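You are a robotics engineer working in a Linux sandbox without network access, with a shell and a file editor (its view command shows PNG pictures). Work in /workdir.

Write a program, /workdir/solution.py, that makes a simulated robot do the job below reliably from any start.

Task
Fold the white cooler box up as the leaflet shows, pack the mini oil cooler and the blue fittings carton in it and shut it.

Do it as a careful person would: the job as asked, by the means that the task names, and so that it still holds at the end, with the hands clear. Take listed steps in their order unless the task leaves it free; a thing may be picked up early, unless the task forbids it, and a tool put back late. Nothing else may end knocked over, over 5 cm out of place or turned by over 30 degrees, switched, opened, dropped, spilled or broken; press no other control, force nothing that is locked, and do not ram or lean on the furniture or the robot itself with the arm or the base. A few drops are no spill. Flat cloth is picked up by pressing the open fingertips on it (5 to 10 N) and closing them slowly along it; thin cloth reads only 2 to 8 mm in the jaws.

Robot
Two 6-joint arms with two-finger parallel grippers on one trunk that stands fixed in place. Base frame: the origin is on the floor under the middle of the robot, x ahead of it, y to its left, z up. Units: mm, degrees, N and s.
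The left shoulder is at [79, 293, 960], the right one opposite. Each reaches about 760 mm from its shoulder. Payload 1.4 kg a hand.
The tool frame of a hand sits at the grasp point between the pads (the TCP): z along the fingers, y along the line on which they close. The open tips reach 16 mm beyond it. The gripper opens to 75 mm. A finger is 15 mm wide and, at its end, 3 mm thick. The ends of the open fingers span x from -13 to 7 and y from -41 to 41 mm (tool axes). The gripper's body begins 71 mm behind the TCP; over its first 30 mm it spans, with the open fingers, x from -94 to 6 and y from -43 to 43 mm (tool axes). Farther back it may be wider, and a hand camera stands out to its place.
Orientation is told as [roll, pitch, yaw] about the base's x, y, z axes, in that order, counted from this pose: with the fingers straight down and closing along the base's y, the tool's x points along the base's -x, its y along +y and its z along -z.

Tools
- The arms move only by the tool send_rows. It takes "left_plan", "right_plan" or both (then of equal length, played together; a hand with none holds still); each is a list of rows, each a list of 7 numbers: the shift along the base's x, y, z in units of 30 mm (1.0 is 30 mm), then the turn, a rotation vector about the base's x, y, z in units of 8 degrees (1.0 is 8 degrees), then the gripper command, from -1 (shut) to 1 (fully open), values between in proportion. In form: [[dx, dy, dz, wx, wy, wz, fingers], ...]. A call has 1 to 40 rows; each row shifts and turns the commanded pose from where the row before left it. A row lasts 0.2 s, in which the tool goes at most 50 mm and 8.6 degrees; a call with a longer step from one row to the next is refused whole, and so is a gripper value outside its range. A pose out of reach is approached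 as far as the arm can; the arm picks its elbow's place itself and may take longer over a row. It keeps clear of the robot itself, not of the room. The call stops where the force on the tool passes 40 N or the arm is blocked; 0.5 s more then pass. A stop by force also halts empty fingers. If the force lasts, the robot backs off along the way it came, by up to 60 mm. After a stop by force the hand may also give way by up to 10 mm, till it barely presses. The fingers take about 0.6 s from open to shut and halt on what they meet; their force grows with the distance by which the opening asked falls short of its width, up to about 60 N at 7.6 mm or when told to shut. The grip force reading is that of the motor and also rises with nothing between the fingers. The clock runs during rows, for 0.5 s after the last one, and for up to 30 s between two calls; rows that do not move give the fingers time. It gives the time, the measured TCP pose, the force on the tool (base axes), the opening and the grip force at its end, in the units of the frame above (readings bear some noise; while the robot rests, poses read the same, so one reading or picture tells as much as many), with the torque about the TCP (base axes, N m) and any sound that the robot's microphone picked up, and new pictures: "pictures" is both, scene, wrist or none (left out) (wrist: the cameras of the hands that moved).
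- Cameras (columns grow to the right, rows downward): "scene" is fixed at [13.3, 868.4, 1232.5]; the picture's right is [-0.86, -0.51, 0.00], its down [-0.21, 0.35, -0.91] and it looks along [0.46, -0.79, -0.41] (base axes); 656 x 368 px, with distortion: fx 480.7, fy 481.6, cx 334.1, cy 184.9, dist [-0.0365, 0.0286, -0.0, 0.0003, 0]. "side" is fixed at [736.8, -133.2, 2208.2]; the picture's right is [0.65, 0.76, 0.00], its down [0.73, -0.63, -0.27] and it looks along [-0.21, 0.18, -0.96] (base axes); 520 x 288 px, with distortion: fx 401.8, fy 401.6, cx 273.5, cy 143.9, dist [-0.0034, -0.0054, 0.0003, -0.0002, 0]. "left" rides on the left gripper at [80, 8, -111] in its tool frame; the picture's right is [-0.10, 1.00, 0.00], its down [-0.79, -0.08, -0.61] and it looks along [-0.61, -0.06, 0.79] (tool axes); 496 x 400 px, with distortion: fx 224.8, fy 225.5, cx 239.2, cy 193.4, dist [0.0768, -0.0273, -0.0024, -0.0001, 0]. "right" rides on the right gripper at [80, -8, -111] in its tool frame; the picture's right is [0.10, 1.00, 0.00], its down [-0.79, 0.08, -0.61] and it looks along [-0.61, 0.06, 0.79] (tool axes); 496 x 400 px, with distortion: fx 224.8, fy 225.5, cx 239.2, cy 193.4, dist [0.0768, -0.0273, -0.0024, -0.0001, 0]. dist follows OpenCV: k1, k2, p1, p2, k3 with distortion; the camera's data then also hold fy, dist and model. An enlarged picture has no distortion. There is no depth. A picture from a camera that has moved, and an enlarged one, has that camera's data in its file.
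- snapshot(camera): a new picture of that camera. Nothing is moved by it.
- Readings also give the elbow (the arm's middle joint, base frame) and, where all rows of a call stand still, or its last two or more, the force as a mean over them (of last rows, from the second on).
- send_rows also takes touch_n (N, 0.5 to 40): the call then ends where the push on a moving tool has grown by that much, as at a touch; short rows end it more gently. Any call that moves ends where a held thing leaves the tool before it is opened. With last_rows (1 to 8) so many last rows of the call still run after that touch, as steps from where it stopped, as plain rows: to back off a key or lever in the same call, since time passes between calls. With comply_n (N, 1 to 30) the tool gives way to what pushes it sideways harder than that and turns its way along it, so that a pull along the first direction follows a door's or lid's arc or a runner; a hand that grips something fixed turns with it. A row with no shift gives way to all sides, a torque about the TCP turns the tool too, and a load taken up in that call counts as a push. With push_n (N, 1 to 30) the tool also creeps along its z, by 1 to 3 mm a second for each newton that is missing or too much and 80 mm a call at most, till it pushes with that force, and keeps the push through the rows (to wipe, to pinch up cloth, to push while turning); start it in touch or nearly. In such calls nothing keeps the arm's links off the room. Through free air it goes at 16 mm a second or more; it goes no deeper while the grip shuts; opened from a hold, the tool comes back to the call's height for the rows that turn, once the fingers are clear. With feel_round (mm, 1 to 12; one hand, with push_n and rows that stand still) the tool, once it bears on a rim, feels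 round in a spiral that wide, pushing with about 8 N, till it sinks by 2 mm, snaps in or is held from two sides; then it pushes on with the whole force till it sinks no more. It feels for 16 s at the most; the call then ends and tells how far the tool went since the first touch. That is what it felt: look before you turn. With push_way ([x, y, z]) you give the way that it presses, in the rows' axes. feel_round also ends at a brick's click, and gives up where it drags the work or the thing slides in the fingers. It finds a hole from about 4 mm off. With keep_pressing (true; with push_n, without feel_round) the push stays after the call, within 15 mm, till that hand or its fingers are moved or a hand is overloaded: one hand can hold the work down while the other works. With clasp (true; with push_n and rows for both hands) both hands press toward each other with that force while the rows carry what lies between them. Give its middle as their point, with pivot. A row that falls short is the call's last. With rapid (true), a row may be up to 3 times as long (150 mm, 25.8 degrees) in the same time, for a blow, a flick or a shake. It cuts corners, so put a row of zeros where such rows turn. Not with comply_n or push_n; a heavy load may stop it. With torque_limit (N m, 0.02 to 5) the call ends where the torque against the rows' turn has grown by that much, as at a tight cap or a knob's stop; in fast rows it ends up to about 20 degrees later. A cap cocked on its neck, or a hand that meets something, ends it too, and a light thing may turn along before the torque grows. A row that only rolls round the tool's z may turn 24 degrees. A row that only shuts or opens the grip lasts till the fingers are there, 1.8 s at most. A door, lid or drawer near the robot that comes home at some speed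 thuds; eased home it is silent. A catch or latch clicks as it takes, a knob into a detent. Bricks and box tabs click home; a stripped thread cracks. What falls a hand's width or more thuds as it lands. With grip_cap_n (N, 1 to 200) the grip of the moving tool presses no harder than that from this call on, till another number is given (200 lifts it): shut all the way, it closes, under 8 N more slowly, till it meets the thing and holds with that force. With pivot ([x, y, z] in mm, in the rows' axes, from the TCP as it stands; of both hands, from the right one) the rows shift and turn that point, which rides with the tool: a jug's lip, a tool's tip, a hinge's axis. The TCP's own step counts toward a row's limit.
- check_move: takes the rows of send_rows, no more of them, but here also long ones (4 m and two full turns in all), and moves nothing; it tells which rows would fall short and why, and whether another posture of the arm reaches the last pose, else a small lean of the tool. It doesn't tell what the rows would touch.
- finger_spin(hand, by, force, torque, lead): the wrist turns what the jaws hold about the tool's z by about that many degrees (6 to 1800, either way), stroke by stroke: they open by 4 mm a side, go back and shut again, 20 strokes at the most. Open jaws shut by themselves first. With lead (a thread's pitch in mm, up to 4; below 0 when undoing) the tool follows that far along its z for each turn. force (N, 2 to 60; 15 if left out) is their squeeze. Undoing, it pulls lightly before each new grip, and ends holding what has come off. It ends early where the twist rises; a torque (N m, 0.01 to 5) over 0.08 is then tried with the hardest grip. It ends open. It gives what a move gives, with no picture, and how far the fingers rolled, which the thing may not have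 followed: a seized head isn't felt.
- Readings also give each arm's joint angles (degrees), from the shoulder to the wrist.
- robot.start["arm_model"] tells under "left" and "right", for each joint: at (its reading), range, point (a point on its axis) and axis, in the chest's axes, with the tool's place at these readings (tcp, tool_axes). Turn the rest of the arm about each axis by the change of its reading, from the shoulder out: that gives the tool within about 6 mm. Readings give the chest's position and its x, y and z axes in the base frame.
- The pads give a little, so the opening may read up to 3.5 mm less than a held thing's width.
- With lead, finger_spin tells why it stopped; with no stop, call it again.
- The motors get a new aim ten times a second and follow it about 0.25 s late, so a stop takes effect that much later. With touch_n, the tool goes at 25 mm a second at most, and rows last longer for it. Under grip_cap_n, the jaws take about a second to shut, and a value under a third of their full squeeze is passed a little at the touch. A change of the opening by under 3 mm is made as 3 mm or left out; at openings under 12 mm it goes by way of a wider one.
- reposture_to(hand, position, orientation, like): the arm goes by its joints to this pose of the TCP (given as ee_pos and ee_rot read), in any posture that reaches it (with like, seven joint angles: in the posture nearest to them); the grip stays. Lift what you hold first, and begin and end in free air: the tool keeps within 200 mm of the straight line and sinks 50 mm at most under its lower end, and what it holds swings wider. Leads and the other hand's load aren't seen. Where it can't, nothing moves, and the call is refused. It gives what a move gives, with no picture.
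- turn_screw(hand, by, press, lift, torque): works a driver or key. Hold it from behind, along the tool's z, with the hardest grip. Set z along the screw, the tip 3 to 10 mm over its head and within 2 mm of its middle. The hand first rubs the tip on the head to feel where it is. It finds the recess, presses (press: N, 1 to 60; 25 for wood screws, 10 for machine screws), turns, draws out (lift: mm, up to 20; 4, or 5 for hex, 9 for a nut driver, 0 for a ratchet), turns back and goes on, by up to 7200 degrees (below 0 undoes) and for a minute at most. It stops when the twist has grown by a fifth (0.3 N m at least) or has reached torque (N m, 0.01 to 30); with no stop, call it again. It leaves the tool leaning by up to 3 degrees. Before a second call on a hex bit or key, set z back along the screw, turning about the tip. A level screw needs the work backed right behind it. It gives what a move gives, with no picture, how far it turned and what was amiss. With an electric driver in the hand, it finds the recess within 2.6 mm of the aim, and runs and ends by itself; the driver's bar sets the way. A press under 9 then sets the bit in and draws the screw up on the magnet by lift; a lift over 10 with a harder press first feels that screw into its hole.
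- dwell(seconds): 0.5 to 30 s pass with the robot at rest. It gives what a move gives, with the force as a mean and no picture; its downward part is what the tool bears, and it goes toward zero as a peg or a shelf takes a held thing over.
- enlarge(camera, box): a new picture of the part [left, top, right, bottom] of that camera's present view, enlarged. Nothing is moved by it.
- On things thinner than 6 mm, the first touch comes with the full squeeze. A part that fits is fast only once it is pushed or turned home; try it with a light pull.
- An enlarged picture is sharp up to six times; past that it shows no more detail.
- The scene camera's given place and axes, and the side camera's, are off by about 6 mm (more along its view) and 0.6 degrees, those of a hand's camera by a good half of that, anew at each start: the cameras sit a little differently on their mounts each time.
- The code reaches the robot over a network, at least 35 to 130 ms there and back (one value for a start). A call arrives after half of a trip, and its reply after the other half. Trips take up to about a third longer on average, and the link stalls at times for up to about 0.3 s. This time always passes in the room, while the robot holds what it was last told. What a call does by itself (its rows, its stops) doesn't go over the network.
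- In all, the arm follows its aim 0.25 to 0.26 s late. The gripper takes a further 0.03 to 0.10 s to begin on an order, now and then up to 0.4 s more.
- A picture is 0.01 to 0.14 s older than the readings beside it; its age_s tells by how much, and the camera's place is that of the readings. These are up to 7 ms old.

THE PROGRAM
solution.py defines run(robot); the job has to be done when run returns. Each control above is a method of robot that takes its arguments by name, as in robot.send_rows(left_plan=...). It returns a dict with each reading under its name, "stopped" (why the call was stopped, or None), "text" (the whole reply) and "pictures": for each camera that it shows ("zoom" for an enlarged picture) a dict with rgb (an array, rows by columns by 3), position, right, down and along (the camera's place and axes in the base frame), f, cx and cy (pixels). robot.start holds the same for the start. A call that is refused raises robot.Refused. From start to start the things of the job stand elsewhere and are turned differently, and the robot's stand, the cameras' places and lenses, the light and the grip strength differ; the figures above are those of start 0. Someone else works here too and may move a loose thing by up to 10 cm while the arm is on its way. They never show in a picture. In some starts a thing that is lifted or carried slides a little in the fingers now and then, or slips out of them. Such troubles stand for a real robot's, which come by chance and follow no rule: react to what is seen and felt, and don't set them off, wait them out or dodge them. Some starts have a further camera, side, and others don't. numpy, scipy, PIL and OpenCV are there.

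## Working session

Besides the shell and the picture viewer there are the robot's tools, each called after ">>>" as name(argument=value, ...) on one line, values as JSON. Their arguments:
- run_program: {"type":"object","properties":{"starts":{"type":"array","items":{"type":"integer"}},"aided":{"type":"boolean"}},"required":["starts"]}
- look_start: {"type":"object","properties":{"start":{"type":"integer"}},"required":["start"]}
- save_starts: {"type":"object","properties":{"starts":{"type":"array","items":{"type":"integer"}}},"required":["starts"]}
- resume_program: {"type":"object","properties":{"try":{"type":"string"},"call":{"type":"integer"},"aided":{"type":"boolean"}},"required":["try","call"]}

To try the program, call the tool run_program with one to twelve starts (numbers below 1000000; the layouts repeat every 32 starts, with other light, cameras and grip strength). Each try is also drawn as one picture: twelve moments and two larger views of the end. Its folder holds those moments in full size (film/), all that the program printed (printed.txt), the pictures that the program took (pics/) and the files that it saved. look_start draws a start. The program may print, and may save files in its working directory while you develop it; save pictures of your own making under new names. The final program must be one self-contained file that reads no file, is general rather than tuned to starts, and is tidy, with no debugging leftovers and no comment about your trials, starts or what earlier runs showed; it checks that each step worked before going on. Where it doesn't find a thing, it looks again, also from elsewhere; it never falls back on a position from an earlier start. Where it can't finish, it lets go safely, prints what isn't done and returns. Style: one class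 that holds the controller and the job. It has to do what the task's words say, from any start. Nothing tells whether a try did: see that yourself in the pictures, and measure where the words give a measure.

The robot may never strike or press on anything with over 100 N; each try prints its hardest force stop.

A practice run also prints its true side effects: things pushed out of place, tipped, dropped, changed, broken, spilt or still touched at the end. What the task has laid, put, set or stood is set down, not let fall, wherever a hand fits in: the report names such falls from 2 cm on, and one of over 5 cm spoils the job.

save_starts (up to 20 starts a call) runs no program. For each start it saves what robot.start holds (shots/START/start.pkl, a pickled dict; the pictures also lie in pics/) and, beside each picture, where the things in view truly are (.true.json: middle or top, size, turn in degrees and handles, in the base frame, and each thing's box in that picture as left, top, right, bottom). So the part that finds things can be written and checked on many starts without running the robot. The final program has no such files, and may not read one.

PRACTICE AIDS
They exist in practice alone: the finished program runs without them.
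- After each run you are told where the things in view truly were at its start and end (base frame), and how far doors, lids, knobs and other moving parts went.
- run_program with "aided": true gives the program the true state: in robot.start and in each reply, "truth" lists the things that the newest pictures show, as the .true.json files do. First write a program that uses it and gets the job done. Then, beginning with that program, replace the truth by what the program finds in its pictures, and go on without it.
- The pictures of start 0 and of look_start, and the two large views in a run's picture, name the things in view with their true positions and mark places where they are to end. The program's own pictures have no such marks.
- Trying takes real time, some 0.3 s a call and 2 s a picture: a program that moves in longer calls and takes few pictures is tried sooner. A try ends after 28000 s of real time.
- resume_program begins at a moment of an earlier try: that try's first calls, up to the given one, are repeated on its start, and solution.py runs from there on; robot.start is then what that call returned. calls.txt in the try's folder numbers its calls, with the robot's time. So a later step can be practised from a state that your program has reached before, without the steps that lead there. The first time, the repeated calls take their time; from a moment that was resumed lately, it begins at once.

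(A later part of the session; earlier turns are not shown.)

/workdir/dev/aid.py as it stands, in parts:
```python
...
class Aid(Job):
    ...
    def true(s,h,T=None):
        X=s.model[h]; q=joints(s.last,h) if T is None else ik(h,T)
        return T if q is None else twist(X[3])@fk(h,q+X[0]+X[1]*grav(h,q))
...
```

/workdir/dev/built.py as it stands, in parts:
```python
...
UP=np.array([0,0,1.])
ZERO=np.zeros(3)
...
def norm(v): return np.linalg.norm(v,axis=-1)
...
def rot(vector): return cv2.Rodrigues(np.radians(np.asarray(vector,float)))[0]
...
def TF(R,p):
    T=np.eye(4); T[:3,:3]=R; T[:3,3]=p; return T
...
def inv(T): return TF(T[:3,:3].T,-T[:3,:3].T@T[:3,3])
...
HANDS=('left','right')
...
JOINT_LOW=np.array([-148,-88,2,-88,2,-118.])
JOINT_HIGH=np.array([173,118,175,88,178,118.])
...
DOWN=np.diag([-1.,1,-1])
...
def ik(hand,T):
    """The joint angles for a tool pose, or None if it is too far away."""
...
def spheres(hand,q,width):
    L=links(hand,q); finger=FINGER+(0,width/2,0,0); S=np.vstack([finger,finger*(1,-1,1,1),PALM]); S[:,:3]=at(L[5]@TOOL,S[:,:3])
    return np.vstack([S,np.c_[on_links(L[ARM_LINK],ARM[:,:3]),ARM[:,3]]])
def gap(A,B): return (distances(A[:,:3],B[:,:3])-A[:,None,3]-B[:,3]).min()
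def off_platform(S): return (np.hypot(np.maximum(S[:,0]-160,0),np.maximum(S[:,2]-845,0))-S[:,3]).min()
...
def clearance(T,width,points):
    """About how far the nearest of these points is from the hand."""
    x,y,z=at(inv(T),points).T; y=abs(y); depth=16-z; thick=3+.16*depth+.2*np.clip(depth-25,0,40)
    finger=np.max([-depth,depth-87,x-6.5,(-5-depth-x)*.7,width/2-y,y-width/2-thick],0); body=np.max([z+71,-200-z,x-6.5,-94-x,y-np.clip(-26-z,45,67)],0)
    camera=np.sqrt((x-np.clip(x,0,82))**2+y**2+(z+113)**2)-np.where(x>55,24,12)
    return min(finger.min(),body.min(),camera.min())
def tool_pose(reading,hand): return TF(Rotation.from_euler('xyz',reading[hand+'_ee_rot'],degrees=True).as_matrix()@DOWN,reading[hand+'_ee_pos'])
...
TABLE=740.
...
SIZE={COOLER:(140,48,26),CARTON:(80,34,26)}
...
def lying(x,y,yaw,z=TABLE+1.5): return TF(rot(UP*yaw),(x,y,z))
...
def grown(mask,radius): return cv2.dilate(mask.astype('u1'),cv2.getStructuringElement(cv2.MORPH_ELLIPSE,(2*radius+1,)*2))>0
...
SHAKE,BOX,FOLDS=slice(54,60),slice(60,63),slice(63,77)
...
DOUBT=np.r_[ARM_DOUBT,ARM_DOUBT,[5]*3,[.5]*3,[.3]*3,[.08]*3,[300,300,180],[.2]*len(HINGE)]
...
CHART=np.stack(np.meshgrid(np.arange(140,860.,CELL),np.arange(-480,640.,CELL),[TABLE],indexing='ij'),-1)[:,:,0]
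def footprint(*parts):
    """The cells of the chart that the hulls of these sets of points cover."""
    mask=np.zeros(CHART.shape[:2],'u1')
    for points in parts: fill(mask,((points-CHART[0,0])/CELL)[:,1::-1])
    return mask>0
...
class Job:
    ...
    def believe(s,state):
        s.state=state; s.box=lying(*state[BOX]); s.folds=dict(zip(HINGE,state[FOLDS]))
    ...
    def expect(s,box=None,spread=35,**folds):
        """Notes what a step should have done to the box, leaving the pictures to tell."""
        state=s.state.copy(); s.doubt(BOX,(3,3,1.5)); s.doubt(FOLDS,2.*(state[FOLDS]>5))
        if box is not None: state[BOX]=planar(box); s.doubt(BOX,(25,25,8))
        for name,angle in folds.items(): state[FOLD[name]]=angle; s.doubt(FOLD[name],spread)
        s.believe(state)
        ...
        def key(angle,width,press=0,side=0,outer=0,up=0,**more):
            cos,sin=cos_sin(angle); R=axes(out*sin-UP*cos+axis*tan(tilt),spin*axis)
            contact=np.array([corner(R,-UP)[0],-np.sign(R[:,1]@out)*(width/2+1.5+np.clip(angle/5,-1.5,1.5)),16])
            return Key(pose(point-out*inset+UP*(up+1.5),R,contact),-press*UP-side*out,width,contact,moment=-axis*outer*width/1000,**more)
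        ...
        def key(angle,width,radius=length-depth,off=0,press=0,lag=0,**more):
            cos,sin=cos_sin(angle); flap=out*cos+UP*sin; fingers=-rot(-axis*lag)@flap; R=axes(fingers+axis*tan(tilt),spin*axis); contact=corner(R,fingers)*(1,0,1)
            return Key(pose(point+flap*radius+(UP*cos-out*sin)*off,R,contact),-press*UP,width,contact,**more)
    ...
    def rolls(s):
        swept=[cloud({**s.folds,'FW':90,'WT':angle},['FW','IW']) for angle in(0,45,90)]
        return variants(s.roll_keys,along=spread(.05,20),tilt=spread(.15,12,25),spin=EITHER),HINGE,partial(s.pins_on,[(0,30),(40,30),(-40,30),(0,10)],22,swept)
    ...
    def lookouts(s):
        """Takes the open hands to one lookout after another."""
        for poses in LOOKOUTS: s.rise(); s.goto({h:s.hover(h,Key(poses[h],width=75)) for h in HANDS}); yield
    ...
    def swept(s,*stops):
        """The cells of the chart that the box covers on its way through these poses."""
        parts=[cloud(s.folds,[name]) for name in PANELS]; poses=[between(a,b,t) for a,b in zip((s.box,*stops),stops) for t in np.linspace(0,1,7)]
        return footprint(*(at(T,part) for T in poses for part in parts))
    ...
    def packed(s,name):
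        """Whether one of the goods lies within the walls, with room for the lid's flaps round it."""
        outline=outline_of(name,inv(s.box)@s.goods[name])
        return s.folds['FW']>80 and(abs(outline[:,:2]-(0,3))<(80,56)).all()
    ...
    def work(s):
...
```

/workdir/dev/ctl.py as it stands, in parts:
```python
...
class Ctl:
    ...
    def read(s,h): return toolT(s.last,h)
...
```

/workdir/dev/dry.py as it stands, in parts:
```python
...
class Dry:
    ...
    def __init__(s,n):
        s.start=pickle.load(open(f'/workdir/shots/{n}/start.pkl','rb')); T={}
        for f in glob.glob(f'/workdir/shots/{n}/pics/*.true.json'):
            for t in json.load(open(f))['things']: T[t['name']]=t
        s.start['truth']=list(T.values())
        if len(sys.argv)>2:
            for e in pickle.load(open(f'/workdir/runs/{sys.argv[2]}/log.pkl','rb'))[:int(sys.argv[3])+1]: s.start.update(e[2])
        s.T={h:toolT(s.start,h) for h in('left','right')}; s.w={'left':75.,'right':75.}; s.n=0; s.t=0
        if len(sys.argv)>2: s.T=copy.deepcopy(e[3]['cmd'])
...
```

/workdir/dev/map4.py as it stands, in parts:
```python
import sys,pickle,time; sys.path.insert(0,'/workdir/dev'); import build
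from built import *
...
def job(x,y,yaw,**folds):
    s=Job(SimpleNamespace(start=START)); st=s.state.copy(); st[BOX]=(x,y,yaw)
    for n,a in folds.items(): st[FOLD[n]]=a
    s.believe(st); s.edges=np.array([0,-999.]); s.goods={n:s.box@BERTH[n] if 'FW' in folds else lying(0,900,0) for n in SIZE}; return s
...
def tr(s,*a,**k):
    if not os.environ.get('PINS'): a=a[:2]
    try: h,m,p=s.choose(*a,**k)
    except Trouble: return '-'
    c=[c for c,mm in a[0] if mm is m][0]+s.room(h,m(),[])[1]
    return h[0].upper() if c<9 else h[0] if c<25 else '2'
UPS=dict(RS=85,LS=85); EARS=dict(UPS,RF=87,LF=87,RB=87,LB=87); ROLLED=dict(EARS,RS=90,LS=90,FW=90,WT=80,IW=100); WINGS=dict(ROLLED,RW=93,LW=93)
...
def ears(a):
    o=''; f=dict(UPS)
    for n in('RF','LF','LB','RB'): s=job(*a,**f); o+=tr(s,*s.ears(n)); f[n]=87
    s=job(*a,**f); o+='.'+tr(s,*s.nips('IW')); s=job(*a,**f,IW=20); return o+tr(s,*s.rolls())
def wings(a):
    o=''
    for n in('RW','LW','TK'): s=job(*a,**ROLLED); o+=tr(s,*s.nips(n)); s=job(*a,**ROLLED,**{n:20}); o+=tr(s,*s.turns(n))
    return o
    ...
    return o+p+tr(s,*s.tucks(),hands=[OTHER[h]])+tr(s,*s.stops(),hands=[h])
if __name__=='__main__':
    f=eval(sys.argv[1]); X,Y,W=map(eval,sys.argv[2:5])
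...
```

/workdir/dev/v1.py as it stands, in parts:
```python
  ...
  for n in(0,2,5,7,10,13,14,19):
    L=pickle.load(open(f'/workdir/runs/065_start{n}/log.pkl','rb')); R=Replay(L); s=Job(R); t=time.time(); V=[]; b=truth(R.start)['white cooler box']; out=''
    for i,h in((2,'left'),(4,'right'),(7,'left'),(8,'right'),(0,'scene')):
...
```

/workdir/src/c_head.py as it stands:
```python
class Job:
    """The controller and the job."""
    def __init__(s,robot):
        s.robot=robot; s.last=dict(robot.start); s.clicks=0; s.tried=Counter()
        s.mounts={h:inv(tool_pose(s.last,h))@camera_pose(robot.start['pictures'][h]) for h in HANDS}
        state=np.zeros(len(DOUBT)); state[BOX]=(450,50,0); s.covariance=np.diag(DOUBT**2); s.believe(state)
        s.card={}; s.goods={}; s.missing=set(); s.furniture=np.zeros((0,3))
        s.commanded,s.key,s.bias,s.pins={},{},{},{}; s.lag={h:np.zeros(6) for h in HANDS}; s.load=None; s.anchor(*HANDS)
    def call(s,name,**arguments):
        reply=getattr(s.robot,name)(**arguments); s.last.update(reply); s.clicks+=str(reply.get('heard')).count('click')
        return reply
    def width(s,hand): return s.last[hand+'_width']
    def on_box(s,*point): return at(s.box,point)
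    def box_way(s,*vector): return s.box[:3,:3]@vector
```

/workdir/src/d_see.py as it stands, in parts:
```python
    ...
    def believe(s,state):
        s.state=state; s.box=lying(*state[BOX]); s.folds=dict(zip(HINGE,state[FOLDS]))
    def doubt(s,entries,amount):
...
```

View /tmp/m.png

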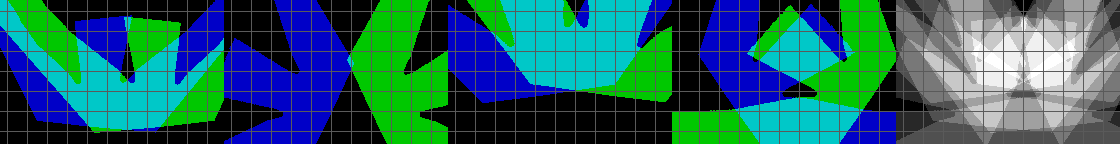

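```bash
cd /workdir; export OMP_NUM_THREADS=1; cat > dev/dry2.py <<'E'
"""kinematic dry run of the whole job with nominal outcomes: dry2.py layout..."""
import sys,pickle,time,json,glob; sys.path.insert(0,'/workdir/dev'); import build
from built import *
from multiprocessing import Pool
np.set_printoptions(precision=0,suppress=True,linewidth=200)
ENV={0:(202,-209,(739,344),(671,-68),510),1:(299,-330,(792,322),(664,-52),416),2:(242,-196,(777,338),(677,-68),532),3:(233,-302,(758,322),(796,-93),429),4:(202,-299,(774,166),(774,-268),429),5:(246,-302,(646,285),(742,-131),416),
 6:(210,-200,(735,300),(765,-130),530),7:(200,-200,(720,300),(755,-115),530),8:(230,-355,(755,200),(740,-235),380),9:(245,-195,(755,325),(745,-100),535),10:(245,-350,(815,130),(800,-300),380),11:(255,-245,(775,245),(790,-170),480),
 12:(250,-300,(795,210),(820,-220),425),13:(205,-345,(780,160),(690,-255),375),14:(195,-290,(725,180),(750,-270),425),15:(205,-245,(775,250),(750,-180),480),16:(255,-165,(765,380),(735,-40),570),17:(245,-215,(750,315),(735,-115),520),18:(255,-255,(740,230),(810,-220),470),19:(240,-160,(800,400),(800,-25),565)}
class Fake:
    class Refused(Exception): pass
    def __init__(s,n): s.start=pickle.load(open(f'/workdir/shots/{n}/start.pkl','rb')); s.T={h:tool_pose(s.start,h) for h in HANDS}; s.w={h:75. for h in HANDS}; s.t=0; s.n=0; s.out=[]
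    def reply(s):
        r={'stopped':None}; s.n+=1
        for h,T in s.T.items(): r[h+'_ee_pos']=T[:3,3]; r[h+'_ee_rot']=Rotation.from_matrix(T[:3,:3]@DOWN).as_euler('xyz',degrees=True); r[h+'_width']=s.w[h]
        return r
    def send_rows(s,**k):
        H=[h for h in HANDS if h+'_plan' in k]; n=len(k[H[0]+'_plan']); assert 1<=n<=40; worst={}
        for i in range(n):
            for h in H:
                r=np.array(k[h+'_plan'][i]); assert norm(r[:3])*30<=50 and norm(r[3:6])*8<=8.6
                s.T[h]=TF(rot(r[3:6]*8)@s.T[h][:3,:3],s.T[h][:3,3]+30*r[:3]); s.w[h]=max((r[6]+1)*37.5,s.job.key[h].width)
                q=ik(h,s.T[h]); m=-99 if q is None else min((q-JOINT_LOW).min(),(JOINT_HIGH-q).min())
                if m<0: worst[h]=round(m)
            if not worst:
                S=[spheres(h,ik(h,s.T[h]),s.w[h]) for h in HANDS]; s.gap=min(s.gap,gap(*S)); s.plat=min(s.plat,off_platform(np.vstack(S)))
                for h in H:
                    if not s.job.key[h].force.any(): s.furn=min(s.furn,clearance(s.T[h],s.w[h],s.job.furniture))
        if worst: s.out.append('LIMIT%s'%worst)
        s.t+=n*.2+.6; return s.reply()
    def dwell(s,seconds): s.t+=seconds; return s.reply()
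class Dry(Job):
    def look(s,*hands,search=None): s.covariance=np.diag(DOUBT*0+.01); s.robot.t+=.5*len(hands); s.pics+=len(hands); return [SimpleNamespace(found=True) for h in hands]
    def spot(s,*a): return True
    def settle(s,*a): s.robot.t+=.8
    def exerted(s,h): return s.key[h].force
    def miss(s,h): return ZERO
    def true_pose(s,h): return s.key[h].T if h in s.key else tool_pose(s.last,h)
    def survey(s):
        for _ in s.lookouts(): pass
        n=s.n; T={}; s.pics=12
        for f in glob.glob(f'/workdir/shots/{n}/pics/*.true.json'):
            for t in json.load(open(f))['things']: T[t['name']]=t
        g=lambda k:(*T[k]['centre'][:2],T[k]['yaw']); st=s.state.copy(); st[BOX]=g('white cooler box'); s.believe(st); s.goods={k:lying(*g(k),TABLE) for k in SIZE}
        near,right,a,b,shirt=ENV[n]; s.edges=np.array([near,right]); a,b=np.array([(*a,TABLE),(*b,TABLE)])
        leaf=footprint(np.array([a,b,a+(200,0,0),b+(200,0,0)])); s.blocked=leaf|footprint(np.array([(x,y,0) for x in(near+30,near+400) for y in(shirt,900)]))
        low=CHART[s.blocked&grown(~s.blocked,2)][::3]; s.furniture=np.vstack([low+UP*15,low+UP*42,*(np.linspace(a,b,28)+(.45*z,0,z) for z in range(60,200,25))])
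    def choose(s,options,*a,**k):
        name=options[0][1].func.__name__[:-5]; arg=[x for x in options[0][1].args if isinstance(x,str)]
        try: r=super().choose(options,*a,**k)
        except NoRoom:
            if name!='shift' or s.folds['FW']>80: s.robot.out.append('NOROOM-'+name+str(arg))
            raise
        c=[c for c,m in options if m is r[1]][0]; s.robot.out.append('%s%s:%s%d'%(name,''.join(x[:2] for x in arg),r[0][0].upper(),c)); return r
    def slide(s,goal):
        try: super().slide(goal); s.robot.out.append('slide')
        except NoRoom: s.robot.out.append('NOROOM-slide'); raise
    def route(s,places):
        r=super().route(places); s.robot.out.append('\n     >%s%s%s'%(r[0],'+via'*(len(r[1])-1),' HIT%d'%(s.swept(*r[1])&s.blocked).sum() if(s.swept(*r[1])&s.blocked).any() else'')); return r
    def roll(s): super().roll(); s.clicks=2; s.expect(FW=90,WT=80,IW=100)
    def review(s):
        R=s.robot
        if min(R.gap,R.plat,R.furn)<0: R.out.append('[gap%d plat%d furn%d]'%(R.gap,R.plat,R.furn))
        R.gap=R.plat=R.furn=99; super().review()
def one(n):
    R=Fake(n); R.gap=R.plat=R.furn=99; s=R.job=Dry(R); s.n=n; s.furniture=np.array([[2000,0,0.]]); t=time.time()
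    try: s.work()
    except(Unfinished,Trouble) as e: R.out.append('UNFINISHED %r'%e)
    return '%d: %s | %d calls %d pics sim %d cpu %d'%(n,' '.join(R.out),R.n,s.pics,R.t,time.time()-t)
if __name__=='__main__':
    with Pool(2) as p:
        for o in p.imap(one,map(int,sys.argv[1:])): print(o,flush=True)
E
time python3 dev/dry2.py 10 5 2 16
```

```text
10: 
     >(395, 70, -77) slide nipRS:L2 turnRS:R7 nipLS:L6 turnLS:L9 
     >(370, 15, 0) carry:R2 earRF:R0 earLF:R4 earLB:L4 earRB:L0 nipIW:R0 roll:R1 shiftmi:R4 shiftbl:R0 
     >(520, -25, 46) carry:L3 nipRW:L0 turnRW:L7 NOROOM-nip['LW'] 
     >(535, 25, 53) NOROOM-shift['mini oil cooler'] NOROOM-shift['mini oil cooler'] NOROOM-shift['mini oil cooler'] NOROOM-shift['mini oil cooler'] NOROOM-shift['mini oil cooler'] NOROOM-shift['mini oil cooler'] NOROOM-shift['mini oil cooler'] NOROOM-shift['mini oil cooler'] NOROOM-shift['mini oil cooler'] NOROOM-shift['mini oil cooler'] NOROOM-shift['mini oil cooler'] NOROOM-shift['mini oil cooler'] NOROOM-shift['mini oil cooler'] NOROOM-shift['mini oil cooler'] NOROOM-shift['mini oil cooler'] NOROOM-shift['mini oil cooler'] NOROOM-shift['mini oil cooler'] NOROOM-shift['mini oil cooler'] NOROOM-shift['mini oil cooler'] NOROOM-shift['mini oil cooler'] NOROOM-shift['mini oil cooler'] NOROOM-shift['mini oil cooler'] NOROOM-shift['mini oil cooler'] NOROOM-shift['mini oil cooler'] NOROOM-shift['mini oil cooler'] NOROOM-shift['mini oil cooler'] NOROOM-shift['mini oil cooler'] NOROOM-shift['mini oil cooler'] NOROOM-shift['mini oil cooler'] NOROOM-shift['mini oil cooler'] NOROOM-shift['mini oil cooler'] NOROOM-shift['mini oil cooler'] NOROOM-shift['mini oil cooler'] NOROOM-shift['mini oil cooler'] NOROOM-shift['mini oil cooler'] NOROOM-shift['mini oil cooler'] NOROOM-shift['mini oil cooler']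 NOROOM-shift['mini oil cooler'] NOROOM-shift['mini oil cooler'] NOROOM-shift['mini oil cooler'] NOROOM-shift['mini oil cooler'] NOROOM-shift['mini oil cooler'] NOROOM-shift['mini oil cooler'] NOROOM-shift['mini oil cooler'] NOROOM-shift['mini oil cooler'] NOROOM-shift['mini oil cooler'] NOROOM-shift['mini oil cooler'] NOROOM-shift['mini oil cooler'] NOROOM-shift['mini oil cooler'] NOROOM-shift['mini oil cooler'] NOROOM-shift['mini oil cooler'] NOROOM-shift['mini oil cooler'] NOROOM-shift['mini oil cooler'] NOROOM-shift['mini oil cooler'] NOROOM-shift['mini oil cooler'] NOROOM-shift['mini oil cooler'] NOROOM-shift['mini oil cooler'] NOROOM-shift['mini oil cooler'] NOROOM-shift['mini oil cooler'] NOROOM-shift['mini oil cooler'] NOROOM-shift['mini oil cooler'] NOROOM-shift['mini oil cooler'] NOROOM-shift['mini oil cooler'] NOROOM-shift['mini oil cooler'] NOROOM-shift['mini oil cooler'] NOROOM-shift['mini oil cooler'] NOROOM-shift['mini oil cooler'] NOROOM-shift['mini oil cooler'] NOROOM-shift['mini oil cooler'] NOROOM-shift['mini oil cooler'] NOROOM-shift['mini oil cooler'] NOROOM-shift['mini oil cooler'] NOROOM-shift['mini oil cooler'] NOROOM-shift['mini oil cooler'] NOROOM-shift['mini oil cooler'] NOROOM-shift['mini oil cooler'] NOROOM-shift['mini oil cooler'] NOROOM-shift['mini oil cooler'] NOROOM-shift['mini oil cooler'] NOROOM-shift['mini oil cooler'] NOROOM-shift['mini oil cooler'] NOROOM-shift['mini oil cooler'] NOROOM-shift['mini oil cooler'] NOROOM-shift['mini oil cooler'] NOROOM-shift['mini oil cooler'] NOROOM-shift['mini oil cooler'] NOROOM-shift['mini oil cooler'] NOROOM-shift['mini oil cooler'] NOROOM-shift['mini oil cooler'] NOROOM-shift['mini oil cooler'] NOROOM-shift['mini oil cooler'] NOROOM-shift['mini oil cooler'] NOROOM-shift['mini oil cooler'] NOROOM-shift['mini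 oil cooler'] NOROOM-shift['mini oil cooler'] NOROOM-shift['mini oil cooler'] NOROOM-shift['mini oil cooler'] NOROOM-shift['mini oil cooler'] NOROOM-shift['mini oil cooler'] NOROOM-shift['mini oil cooler'] NOROOM-shift['mini oil cooler'] NOROOM-shift['mini oil cooler'] NOROOM-shift['mini oil cooler'] NOROOM-shift['mini oil cooler'] NOROOM-shift['mini oil cooler'] NOROOM-shift['mini oil cooler'] NOROOM-shift['mini oil cooler'] NOROOM-shift['mini oil cooler'] NOROOM-shift['mini oil cooler'] NOROOM-shift['mini oil cooler'] NOROOM-shift['mini oil cooler'] NOROOM-shift['mini oil cooler'] NOROOM-shift['mini oil cooler'] NOROOM-shift['mini oil cooler'] NOROOM-shift['mini oil cooler'] NOROOM-shift['mini oil cooler'] NOROOM-shift['mini oil cooler'] NOROOM-shift['mini oil cooler'] NOROOM-shift['mini oil cooler'] NOROOM-shift['mini oil cooler'] NOROOM-shift['mini oil cooler'] NOROOM-shift['mini oil cooler'] NOROOM-shift['mini oil cooler'] NOROOM-shift['mini oil cooler'] NOROOM-shift['mini oil cooler'] NOROOM-shift['mini oil cooler'] NOROOM-shift['mini oil cooler'] NOROOM-shift['mini oil cooler'] NOROOM-shift['mini oil cooler'] NOROOM-shift['mini oil cooler'] NOROOM-shift['mini oil cooler'] NOROOM-shift['mini oil cooler'] NOROOM-shift['mini oil cooler'] NOROOM-shift['mini oil cooler'] NOROOM-shift['mini oil cooler'] NOROOM-shift['mini oil cooler'] NOROOM-shift['mini oil cooler'] NOROOM-shift['mini oil cooler'] NOROOM-shift['mini oil cooler'] NOROOM-shift['mini oil cooler'] NOROOM-shift['mini oil cooler'] NOROOM-shift['mini oil cooler'] NOROOM-shift['mini oil cooler'] NOROOM-shift['mini oil cooler'] NOROOM-shift['mini oil cooler'] NOROOM-shift['mini oil cooler'] NOROOM-shift['mini oil cooler'] NOROOM-shift['mini oil cooler'] NOROOM-shift['mini oil cooler'] NOROOM-shift['mini oil cooler']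 NOROOM-shift['mini oil cooler'] NOROOM-shift['mini oil cooler'] NOROOM-shift['mini oil cooler'] NOROOM-shift['mini oil cooler'] NOROOM-shift['mini oil cooler'] NOROOM-shift['mini oil cooler'] NOROOM-shift['mini oil cooler'] NOROOM-shift['mini oil cooler'] NOROOM-shift['mini oil cooler'] NOROOM-shift['mini oil cooler'] NOROOM-shift['mini oil cooler'] NOROOM-shift['mini oil cooler'] NOROOM-shift['mini oil cooler'] NOROOM-shift['mini oil cooler'] NOROOM-shift['mini oil cooler'] NOROOM-shift['mini oil cooler'] NOROOM-shift['mini oil cooler'] NOROOM-shift['mini oil cooler'] NOROOM-shift['mini oil cooler'] NOROOM-shift['mini oil cooler'] NOROOM-shift['mini oil cooler'] NOROOM-shift['mini oil cooler'] NOROOM-shift['mini oil cooler'] NOROOM-shift['mini oil cooler'] NOROOM-shift['mini oil cooler'] NOROOM-shift['mini oil cooler'] NOROOM-shift['mini oil cooler'] NOROOM-shift['mini oil cooler'] NOROOM-shift['mini oil cooler'] NOROOM-shift['mini oil cooler'] UNFINISHED Unfinished('move the mini oil cooler aside') | 158 calls 80 pics sim 385 cpu 112
5: 
     >(400, -25, -46) shiftmi:R2 shiftbl:R0 slide slide nipRS:R0 turnRS:R9 nipLS:R0 turnLS:R7 
     >(370, 15, 0) carry:L0 earRF:R0 earLF:R4 earLB:L4 earRB:L0 nipIW:R0 roll:R1 shiftmi:R2 shiftbl:R0 
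     >(520, -25, 46) carry:L3 nipRW:L0 turnRW:L7 NOROOM-nip['LW'] 
     >(535, 25, 53) NOROOM-shift['mini oil cooler'] NOROOM-shift['mini oil cooler'] NOROOM-shift['mini oil cooler'] NOROOM-shift['mini oil cooler'] NOROOM-shift['mini oil cooler'] NOROOM-shift['mini oil cooler'] NOROOM-shift['mini oil cooler'] NOROOM-shift['mini oil cooler'] NOROOM-shift['mini oil cooler'] NOROOM-shift['mini oil cooler'] NOROOM-shift['mini oil cooler'] NOROOM-shift['mini oil cooler'] NOROOM-shift['mini oil cooler'] NOROOM-shift['mini oil cooler'] NOROOM-shift['mini oil cooler'] NOROOM-shift['mini oil cooler'] NOROOM-shift['mini oil cooler'] NOROOM-shift['mini oil cooler'] NOROOM-shift['mini oil cooler'] NOROOM-shift['mini oil cooler'] NOROOM-shift['mini oil cooler'] NOROOM-shift['mini oil cooler'] NOROOM-shift['mini oil cooler'] NOROOM-shift['mini oil cooler'] NOROOM-shift['mini oil cooler'] NOROOM-shift['mini oil cooler'] NOROOM-shift['mini oil cooler'] NOROOM-shift['mini oil cooler'] NOROOM-shift['mini oil cooler'] NOROOM-shift['mini oil cooler'] NOROOM-shift['mini oil cooler'] NOROOM-shift['mini oil cooler'] NOROOM-shift['mini oil cooler'] NOROOM-shift['mini oil cooler'] NOROOM-shift['mini oil cooler'] NOROOM-shift['mini oil cooler'] NOROOM-shift['mini oil cooler'] NOROOM-shift['mini oil cooler'] NOROOM-shift['mini oil cooler'] NOROOM-shift['mini oil cooler'] NOROOM-shift['mini oil cooler'] NOROOM-shift['mini oil cooler'] NOROOM-shift['mini oil cooler'] NOROOM-shift['mini oil cooler'] NOROOM-shift['mini oil cooler'] NOROOM-shift['mini oil cooler'] NOROOM-shift['mini oil cooler'] NOROOM-shift['mini oil cooler'] NOROOM-shift['mini oil cooler'] NOROOM-shift['mini oil cooler'] NOROOM-shift['mini oil cooler'] NOROOM-shift['mini oil cooler'] NOROOM-shift['mini oil cooler'] NOROOM-shift['mini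 oil cooler'] NOROOM-shift['mini oil cooler'] NOROOM-shift['mini oil cooler'] NOROOM-shift['mini oil cooler'] NOROOM-shift['mini oil cooler'] NOROOM-shift['mini oil cooler'] NOROOM-shift['mini oil cooler'] NOROOM-shift['mini oil cooler'] NOROOM-shift['mini oil cooler'] NOROOM-shift['mini oil cooler'] NOROOM-shift['mini oil cooler'] NOROOM-shift['mini oil cooler'] NOROOM-shift['mini oil cooler'] NOROOM-shift['mini oil cooler'] NOROOM-shift['mini oil cooler'] NOROOM-shift['mini oil cooler'] NOROOM-shift['mini oil cooler'] NOROOM-shift['mini oil cooler'] NOROOM-shift['mini oil cooler'] NOROOM-shift['mini oil cooler'] NOROOM-shift['mini oil cooler'] NOROOM-shift['mini oil cooler'] NOROOM-shift['mini oil cooler'] NOROOM-shift['mini oil cooler'] NOROOM-shift['mini oil cooler'] NOROOM-shift['mini oil cooler'] NOROOM-shift['mini oil cooler'] NOROOM-shift['mini oil cooler'] NOROOM-shift['mini oil cooler'] NOROOM-shift['mini oil cooler'] NOROOM-shift['mini oil cooler'] NOROOM-shift['mini oil cooler'] NOROOM-shift['mini oil cooler'] NOROOM-shift['mini oil cooler'] NOROOM-shift['mini oil cooler'] NOROOM-shift['mini oil cooler'] NOROOM-shift['mini oil cooler'] NOROOM-shift['mini oil cooler'] NOROOM-shift['mini oil cooler'] NOROOM-shift['mini oil cooler'] NOROOM-shift['mini oil cooler'] NOROOM-shift['mini oil cooler'] NOROOM-shift['mini oil cooler'] NOROOM-shift['mini oil cooler'] NOROOM-shift['mini oil cooler'] NOROOM-shift['mini oil cooler'] NOROOM-shift['mini oil cooler'] NOROOM-shift['mini oil cooler'] NOROOM-shift['mini oil cooler'] NOROOM-shift['mini oil cooler'] NOROOM-shift['mini oil cooler'] NOROOM-shift['mini oil cooler'] NOROOM-shift['mini oil cooler'] NOROOM-shift['mini oil cooler'] NOROOM-shift['mini oil cooler'] NOROOM-shift['mini oil cooler'] NOROOM-shift['mini oil cooler']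 NOROOM-shift['mini oil cooler'] NOROOM-shift['mini oil cooler'] NOROOM-shift['mini oil cooler'] NOROOM-shift['mini oil cooler'] NOROOM-shift['mini oil cooler'] NOROOM-shift['mini oil cooler'] NOROOM-shift['mini oil cooler'] NOROOM-shift['mini oil cooler'] NOROOM-shift['mini oil cooler'] NOROOM-shift['mini oil cooler'] NOROOM-shift['mini oil cooler'] NOROOM-shift['mini oil cooler'] NOROOM-shift['mini oil cooler'] NOROOM-shift['mini oil cooler'] NOROOM-shift['mini oil cooler'] NOROOM-shift['mini oil cooler'] NOROOM-shift['mini oil cooler'] NOROOM-shift['mini oil cooler'] NOROOM-shift['mini oil cooler'] NOROOM-shift['mini oil cooler'] NOROOM-shift['mini oil cooler'] NOROOM-shift['mini oil cooler'] NOROOM-shift['mini oil cooler'] NOROOM-shift['mini oil cooler'] NOROOM-shift['mini oil cooler'] NOROOM-shift['mini oil cooler'] NOROOM-shift['mini oil cooler'] NOROOM-shift['mini oil cooler'] NOROOM-shift['mini oil cooler'] NOROOM-shift['mini oil cooler'] NOROOM-shift['mini oil cooler'] NOROOM-shift['mini oil cooler'] NOROOM-shift['mini oil cooler'] NOROOM-shift['mini oil cooler'] NOROOM-shift['mini oil cooler'] NOROOM-shift['mini oil cooler'] NOROOM-shift['mini oil cooler'] NOROOM-shift['mini oil cooler'] NOROOM-shift['mini oil cooler'] NOROOM-shift['mini oil cooler'] NOROOM-shift['mini oil cooler'] NOROOM-shift['mini oil cooler'] NOROOM-shift['mini oil cooler'] NOROOM-shift['mini oil cooler'] NOROOM-shift['mini oil cooler'] NOROOM-shift['mini oil cooler'] NOROOM-shift['mini oil cooler'] NOROOM-shift['mini oil cooler'] NOROOM-shift['mini oil cooler'] NOROOM-shift['mini oil cooler'] NOROOM-shift['mini oil cooler'] NOROOM-shift['mini oil cooler'] NOROOM-shift['mini oil cooler'] NOROOM-shift['mini oil cooler'] NOROOM-shift['mini oil cooler'] NOROOM-shift['mini oil cooler'] NOROOM-shift['mini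 oil cooler'] NOROOM-shift['mini oil cooler'] NOROOM-shift['mini oil cooler'] NOROOM-shift['mini oil cooler'] NOROOM-shift['mini oil cooler'] NOROOM-shift['mini oil cooler'] NOROOM-shift['mini oil cooler'] NOROOM-shift['mini oil cooler'] NOROOM-shift['mini oil cooler'] NOROOM-shift['mini oil cooler'] NOROOM-shift['mini oil cooler'] NOROOM-shift['mini oil cooler'] NOROOM-shift['mini oil cooler'] NOROOM-shift['mini oil cooler'] UNFINISHED Unfinished('move the mini oil cooler aside') | 185 calls 90 pics sim 441 cpu 117
2: 
     >(412, 145, -61) shiftbl:R0 slide nipRS:L0 NOROOM-turn['RS'] 
     >(370, 235, -90) slide turnRS:L5 nipLS:L0 turnLS:L0 
     >(370, 180, -15) carry:L0 earRF:L0 earLF:L2 [gap-1 plat8 furn87] earLB:L0 earRB:L0 nipIW:L0 NOROOM-roll[] 
     >(370, 140, -10) shiftmi:R2 carry:L0 roll:R4 NOROOM-shift['mini oil cooler'] 
     >(370, 95, -5) carry:L0 shiftmi:R4 shiftbl:R0 
     >(528, 70, 54) carry:L1 nipRW:L0 turnRW:L8 NOROOM-nip['LW'] 
     >(535, 25, 53) NOROOM-shift['mini oil cooler'] NOROOM-shift['mini oil cooler'] NOROOM-shift['mini oil cooler'] NOROOM-shift['mini oil cooler'] NOROOM-shift['mini oil cooler'] NOROOM-shift['mini oil cooler'] NOROOM-shift['mini oil cooler'] NOROOM-shift['mini oil cooler'] NOROOM-shift['mini oil cooler'] NOROOM-shift['mini oil cooler'] NOROOM-shift['mini oil cooler'] NOROOM-shift['mini oil cooler'] NOROOM-shift['mini oil cooler'] NOROOM-shift['mini oil cooler'] NOROOM-shift['mini oil cooler'] NOROOM-shift['mini oil cooler'] NOROOM-shift['mini oil cooler'] NOROOM-shift['mini oil cooler'] NOROOM-shift['mini oil cooler'] NOROOM-shift['mini oil cooler'] NOROOM-shift['mini oil cooler'] NOROOM-shift['mini oil cooler'] NOROOM-shift['mini oil cooler'] NOROOM-shift['mini oil cooler'] NOROOM-shift['mini oil cooler'] NOROOM-shift['mini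 oil cooler'] NOROOM-shift['mini oil cooler'] NOROOM-shift['mini oil cooler'] NOROOM-shift['mini oil cooler'] NOROOM-shift['mini oil cooler'] NOROOM-shift['mini oil cooler'] NOROOM-shift['mini oil cooler'] NOROOM-shift['mini oil cooler'] NOROOM-shift['mini oil cooler'] NOROOM-shift['mini oil cooler'] NOROOM-shift['mini oil cooler'] NOROOM-shift['mini oil cooler'] NOROOM-shift['mini oil cooler'] NOROOM-shift['mini oil cooler'] NOROOM-shift['mini oil cooler'] NOROOM-shift['mini oil cooler'] NOROOM-shift['mini oil cooler'] NOROOM-shift['mini oil cooler'] NOROOM-shift['mini oil cooler'] NOROOM-shift['mini oil cooler'] NOROOM-shift['mini oil cooler'] NOROOM-shift['mini oil cooler'] NOROOM-shift['mini oil cooler'] NOROOM-shift['mini oil cooler'] NOROOM-shift['mini oil cooler'] NOROOM-shift['mini oil cooler'] NOROOM-shift['mini oil cooler'] NOROOM-shift['mini oil cooler'] NOROOM-shift['mini oil cooler'] NOROOM-shift['mini oil cooler'] NOROOM-shift['mini oil cooler'] NOROOM-shift['mini oil cooler'] NOROOM-shift['mini oil cooler'] NOROOM-shift['mini oil cooler'] NOROOM-shift['mini oil cooler'] NOROOM-shift['mini oil cooler'] NOROOM-shift['mini oil cooler'] NOROOM-shift['mini oil cooler'] NOROOM-shift['mini oil cooler'] NOROOM-shift['mini oil cooler'] NOROOM-shift['mini oil cooler'] NOROOM-shift['mini oil cooler'] NOROOM-shift['mini oil cooler'] NOROOM-shift['mini oil cooler'] NOROOM-shift['mini oil cooler'] NOROOM-shift['mini oil cooler'] NOROOM-shift['mini oil cooler'] NOROOM-shift['mini oil cooler'] NOROOM-shift['mini oil cooler'] NOROOM-shift['mini oil cooler'] NOROOM-shift['mini oil cooler'] NOROOM-shift['mini oil cooler'] NOROOM-shift['mini oil cooler'] NOROOM-shift['mini oil cooler'] NOROOM-shift['mini oil cooler'] NOROOM-shift['mini oil cooler'] NOROOM-shift['mini oil cooler']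 NOROOM-shift['mini oil cooler'] NOROOM-shift['mini oil cooler'] NOROOM-shift['mini oil cooler'] NOROOM-shift['mini oil cooler'] NOROOM-shift['mini oil cooler'] NOROOM-shift['mini oil cooler'] NOROOM-shift['mini oil cooler'] NOROOM-shift['mini oil cooler'] NOROOM-shift['mini oil cooler'] NOROOM-shift['mini oil cooler'] NOROOM-shift['mini oil cooler'] NOROOM-shift['mini oil cooler'] NOROOM-shift['mini oil cooler'] NOROOM-shift['mini oil cooler'] NOROOM-shift['mini oil cooler'] NOROOM-shift['mini oil cooler'] NOROOM-shift['mini oil cooler'] NOROOM-shift['mini oil cooler'] NOROOM-shift['mini oil cooler'] NOROOM-shift['mini oil cooler'] NOROOM-shift['mini oil cooler'] NOROOM-shift['mini oil cooler'] NOROOM-shift['mini oil cooler'] NOROOM-shift['mini oil cooler'] NOROOM-shift['mini oil cooler'] NOROOM-shift['mini oil cooler'] UNFINISHED Unfinished('move the mini oil cooler aside') | 203 calls 96 pics sim 491 cpu 94
16: 
     >(370, 235, -90) shiftmi:L7 slide slide nipRS:L0 turnRS:L5 nipLS:L0 turnLS:L0 
     >(370, 180, -15) shiftmi:R0 shiftbl:L7 carry:L0 earRF:L0 earLF:L2 [gap-1 plat8 furn99] earLB:L0 earRB:L0 nipIW:L0 NOROOM-roll[] 
     >(370, 140, -10) carry:L0 roll:R3 shiftmi:L2 shiftbl:R4 
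     >(535, 110, 58) carry:L1 nipRW:L0 NOROOM-turn['RW'] 
     >(528, 70, 54) NOROOM-shift['mini oil cooler'] NOROOM-shift['mini oil cooler'] NOROOM-shift['mini oil cooler'] NOROOM-shift['mini oil cooler'] NOROOM-shift['mini oil cooler'] NOROOM-shift['mini oil cooler'] NOROOM-shift['mini oil cooler'] NOROOM-shift['mini oil cooler'] NOROOM-shift['mini oil cooler'] NOROOM-shift['mini oil cooler'] NOROOM-shift['mini oil cooler'] NOROOM-shift['mini oil cooler'] NOROOM-shift['mini oil cooler'] NOROOM-shift['mini oil cooler'] NOROOM-shift['mini oil cooler'] NOROOM-shift['mini oil cooler'] NOROOM-shift['mini oil cooler'] NOROOM-shift['mini oil cooler'] NOROOM-shift['mini oil cooler'] NOROOM-shift['mini oil cooler'] NOROOM-shift['mini oil cooler'] NOROOM-shift['mini oil cooler'] NOROOM-shift['mini oil cooler'] NOROOM-shift['mini oil cooler'] NOROOM-shift['mini oil cooler'] NOROOM-shift['mini oil cooler'] NOROOM-shift['mini oil cooler'] NOROOM-shift['mini oil cooler'] NOROOM-shift['mini oil cooler'] NOROOM-shift['mini oil cooler'] NOROOM-shift['mini oil cooler'] NOROOM-shift['mini oil cooler'] NOROOM-shift['mini oil cooler'] NOROOM-shift['mini oil cooler'] NOROOM-shift['mini oil cooler'] NOROOM-shift['mini oil cooler'] NOROOM-shift['mini oil cooler'] NOROOM-shift['mini oil cooler'] NOROOM-shift['mini oil cooler'] NOROOM-shift['mini oil cooler'] NOROOM-shift['mini oil cooler'] NOROOM-shift['mini oil cooler'] NOROOM-shift['mini oil cooler'] NOROOM-shift['mini oil cooler'] NOROOM-shift['mini oil cooler'] NOROOM-shift['mini oil cooler'] NOROOM-shift['mini oil cooler'] NOROOM-shift['mini oil cooler'] NOROOM-shift['mini oil cooler'] NOROOM-shift['mini oil cooler'] NOROOM-shift['mini oil cooler'] NOROOM-shift['mini oil cooler'] NOROOM-shift['mini oil cooler'] NOROOM-shift['mini oil cooler']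 NOROOM-shift['mini oil cooler'] NOROOM-shift['mini oil cooler'] NOROOM-shift['mini oil cooler'] NOROOM-shift['mini oil cooler'] NOROOM-shift['mini oil cooler'] NOROOM-shift['mini oil cooler'] NOROOM-shift['mini oil cooler'] NOROOM-shift['mini oil cooler'] NOROOM-shift['mini oil cooler'] NOROOM-shift['mini oil cooler'] NOROOM-shift['mini oil cooler'] NOROOM-shift['mini oil cooler'] NOROOM-shift['mini oil cooler'] NOROOM-shift['mini oil cooler'] NOROOM-shift['mini oil cooler'] NOROOM-shift['mini oil cooler'] NOROOM-shift['mini oil cooler'] NOROOM-shift['mini oil cooler'] NOROOM-shift['mini oil cooler'] NOROOM-shift['mini oil cooler'] NOROOM-shift['mini oil cooler'] NOROOM-shift['mini oil cooler'] NOROOM-shift['mini oil cooler'] NOROOM-shift['mini oil cooler'] NOROOM-shift['mini oil cooler'] NOROOM-shift['mini oil cooler'] NOROOM-shift['mini oil cooler'] NOROOM-shift['mini oil cooler'] NOROOM-shift['mini oil cooler'] NOROOM-shift['mini oil cooler'] NOROOM-shift['mini oil cooler'] NOROOM-shift['mini oil cooler'] NOROOM-shift['mini oil cooler'] NOROOM-shift['mini oil cooler'] NOROOM-shift['mini oil cooler'] NOROOM-shift['mini oil cooler'] NOROOM-shift['mini oil cooler'] NOROOM-shift['mini oil cooler'] NOROOM-shift['mini oil cooler'] NOROOM-shift['mini oil cooler'] NOROOM-shift['mini oil cooler'] NOROOM-shift['mini oil cooler'] NOROOM-shift['mini oil cooler'] NOROOM-shift['mini oil cooler'] NOROOM-shift['mini oil cooler'] NOROOM-shift['mini oil cooler'] NOROOM-shift['mini oil cooler'] NOROOM-shift['mini oil cooler'] NOROOM-shift['mini oil cooler'] NOROOM-shift['mini oil cooler'] NOROOM-shift['mini oil cooler'] NOROOM-shift['mini oil cooler'] NOROOM-shift['mini oil cooler'] NOROOM-shift['mini oil cooler'] NOROOM-shift['mini oil cooler'] NOROOM-shift['mini oil cooler'] NOROOM-shift['mini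 oil cooler'] NOROOM-shift['mini oil cooler'] NOROOM-shift['mini oil cooler'] NOROOM-shift['mini oil cooler'] NOROOM-shift['mini oil cooler'] NOROOM-shift['mini oil cooler'] NOROOM-shift['mini oil cooler'] NOROOM-shift['mini oil cooler'] NOROOM-shift['mini oil cooler'] NOROOM-shift['mini oil cooler'] UNFINISHED Unfinished('move the mini oil cooler aside') | 198 calls 93 pics sim 472 cpu 91
real	3m30.084s
user	6m50.233s
sys	0m0.250s
```

```bash
cd /workdir; export OMP_NUM_THREADS=1
python3 - <<'E'
p='/workdir/src/d_see.py'; t=open(p).read()
t=t.replace("""        s.state=state; s.box=lying(*state[BOX]); s.folds""","""        box=lying(*state[BOX]); s.goods.update({name:box@inv(s.box)@T for name,T in s.goods.items() if s.packed(name)})
        s.state=state; s.box=box; s.folds""")
open(p,'w').write(t)
p='/workdir/src/c_head.py'; t=open(p).read()
a="        s.card={}; s.goods={}; s.missing=set(); s.furniture=np.zeros((0,3))\n"
t=t.replace(a,'').replace("        state=np.zeros",a+"        state=np.zeros")
open(p,'w').write(t)
p='/workdir/dev/dry2.py'; t=open(p).read()
t=t.replace("' '.join(R.out)","' '.join(k for k,_ in itertools.groupby(R.out))[:1100]")
open(p,'w').write(t)
p='/workdir/dev/map4.py'; t=open(p).read()
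t=t.replace("def wings(a):","def roll(a):\n    s=job(*a,**EARS,IW=20); o=tr(s,*s.rolls()); s=job(*a,**UPS); return o+tr(s,*s.ears('LF'))\ndef wings(a):")
open(p,'w').write(t)
E
PINS=1 python3 dev/map4.py roll "(350,370,390)" "(60,100,140,180,220)" "(-30,-15,0,12)"
```

```text
yaw -30 Y (60, 100, 140, 180, 220)
   350 R2 -2 -2 -2 -2
   370 RL -L -L -L -L
   390 RL -L -L -L -L
yaw -15 Y (60, 100, 140, 180, 220)
   350 RL rL RL -L -L
   370 RL rL RL -L -L
   390 RL rL RL -L -L
yaw 0 Y (60, 100, 140, 180, 220)
   350 Rr Rr RL rL -L
   370 RR Rr RL -L -L
   390 RR Rr Rr -L -L
yaw 12 Y (60, 100, 140, 180, 220)
   350 RR RR RR RR -r
   370 RR RR -R RR -r
   390 RR RR RR Rr -r
```

```bash
cd /workdir; export OMP_NUM_THREADS=1; python3 dev/dry2.py 10 2 | cut -c1-260
```

```text
10: 
     >(395, 70, -77) slide nipRS:L2 turnRS:R7 nipLS:L6 turnLS:L9 
     >(370, 15, 0) carry:R2 earRF:R0 earLF:R4 earLB:L4 earRB:L0 nipIW:R0 roll:R1 shiftmi:R4 shiftbl:R0 
     >(520, -25, 46) carry:L3 nipRW:L0 turnRW:L7 nipLW:L0 turnLW:L3 nipTK:R4 turnTK:L2 
     >(410, 10, 10) carry:R0 liftTK:L2 push:L0 tuck:R1 stop:L0 | 229 calls 100 pics sim 556 cpu 43
2: 
     >(412, 145, -61) shiftbl:R0 slide nipRS:L0 NOROOM-turn['RS'] 
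     >(370, 235, -90) slide turnRS:L5 nipLS:L0 turnLS:L0 
     >(370, 180, -15) carry:L0 earRF:L0 earLF:L2 [gap-1 plat8 furn87] earLB:L0 earRB:L0 nipIW:L0 NOROOM-roll[] 
     >(370, 140, -10) shiftmi:R2 carry:L0 roll:R4 NOROOM-shift['mini oil cooler'] 
     >(370, 95, -5) carry:L0 shiftmi:R4 shiftbl:R0 
     >(528, 70, 54) carry:L1 nipRW:L0 turnRW:L7 nipLW:L0 turnLW:L1 nipTK:L3 turnTK:L3 
     >(410, 50, 10) carry:R0 liftTK:L2 push:L0 tuck:R1 stop:L0 | 274 calls 116 pics sim 664 cpu 47
```

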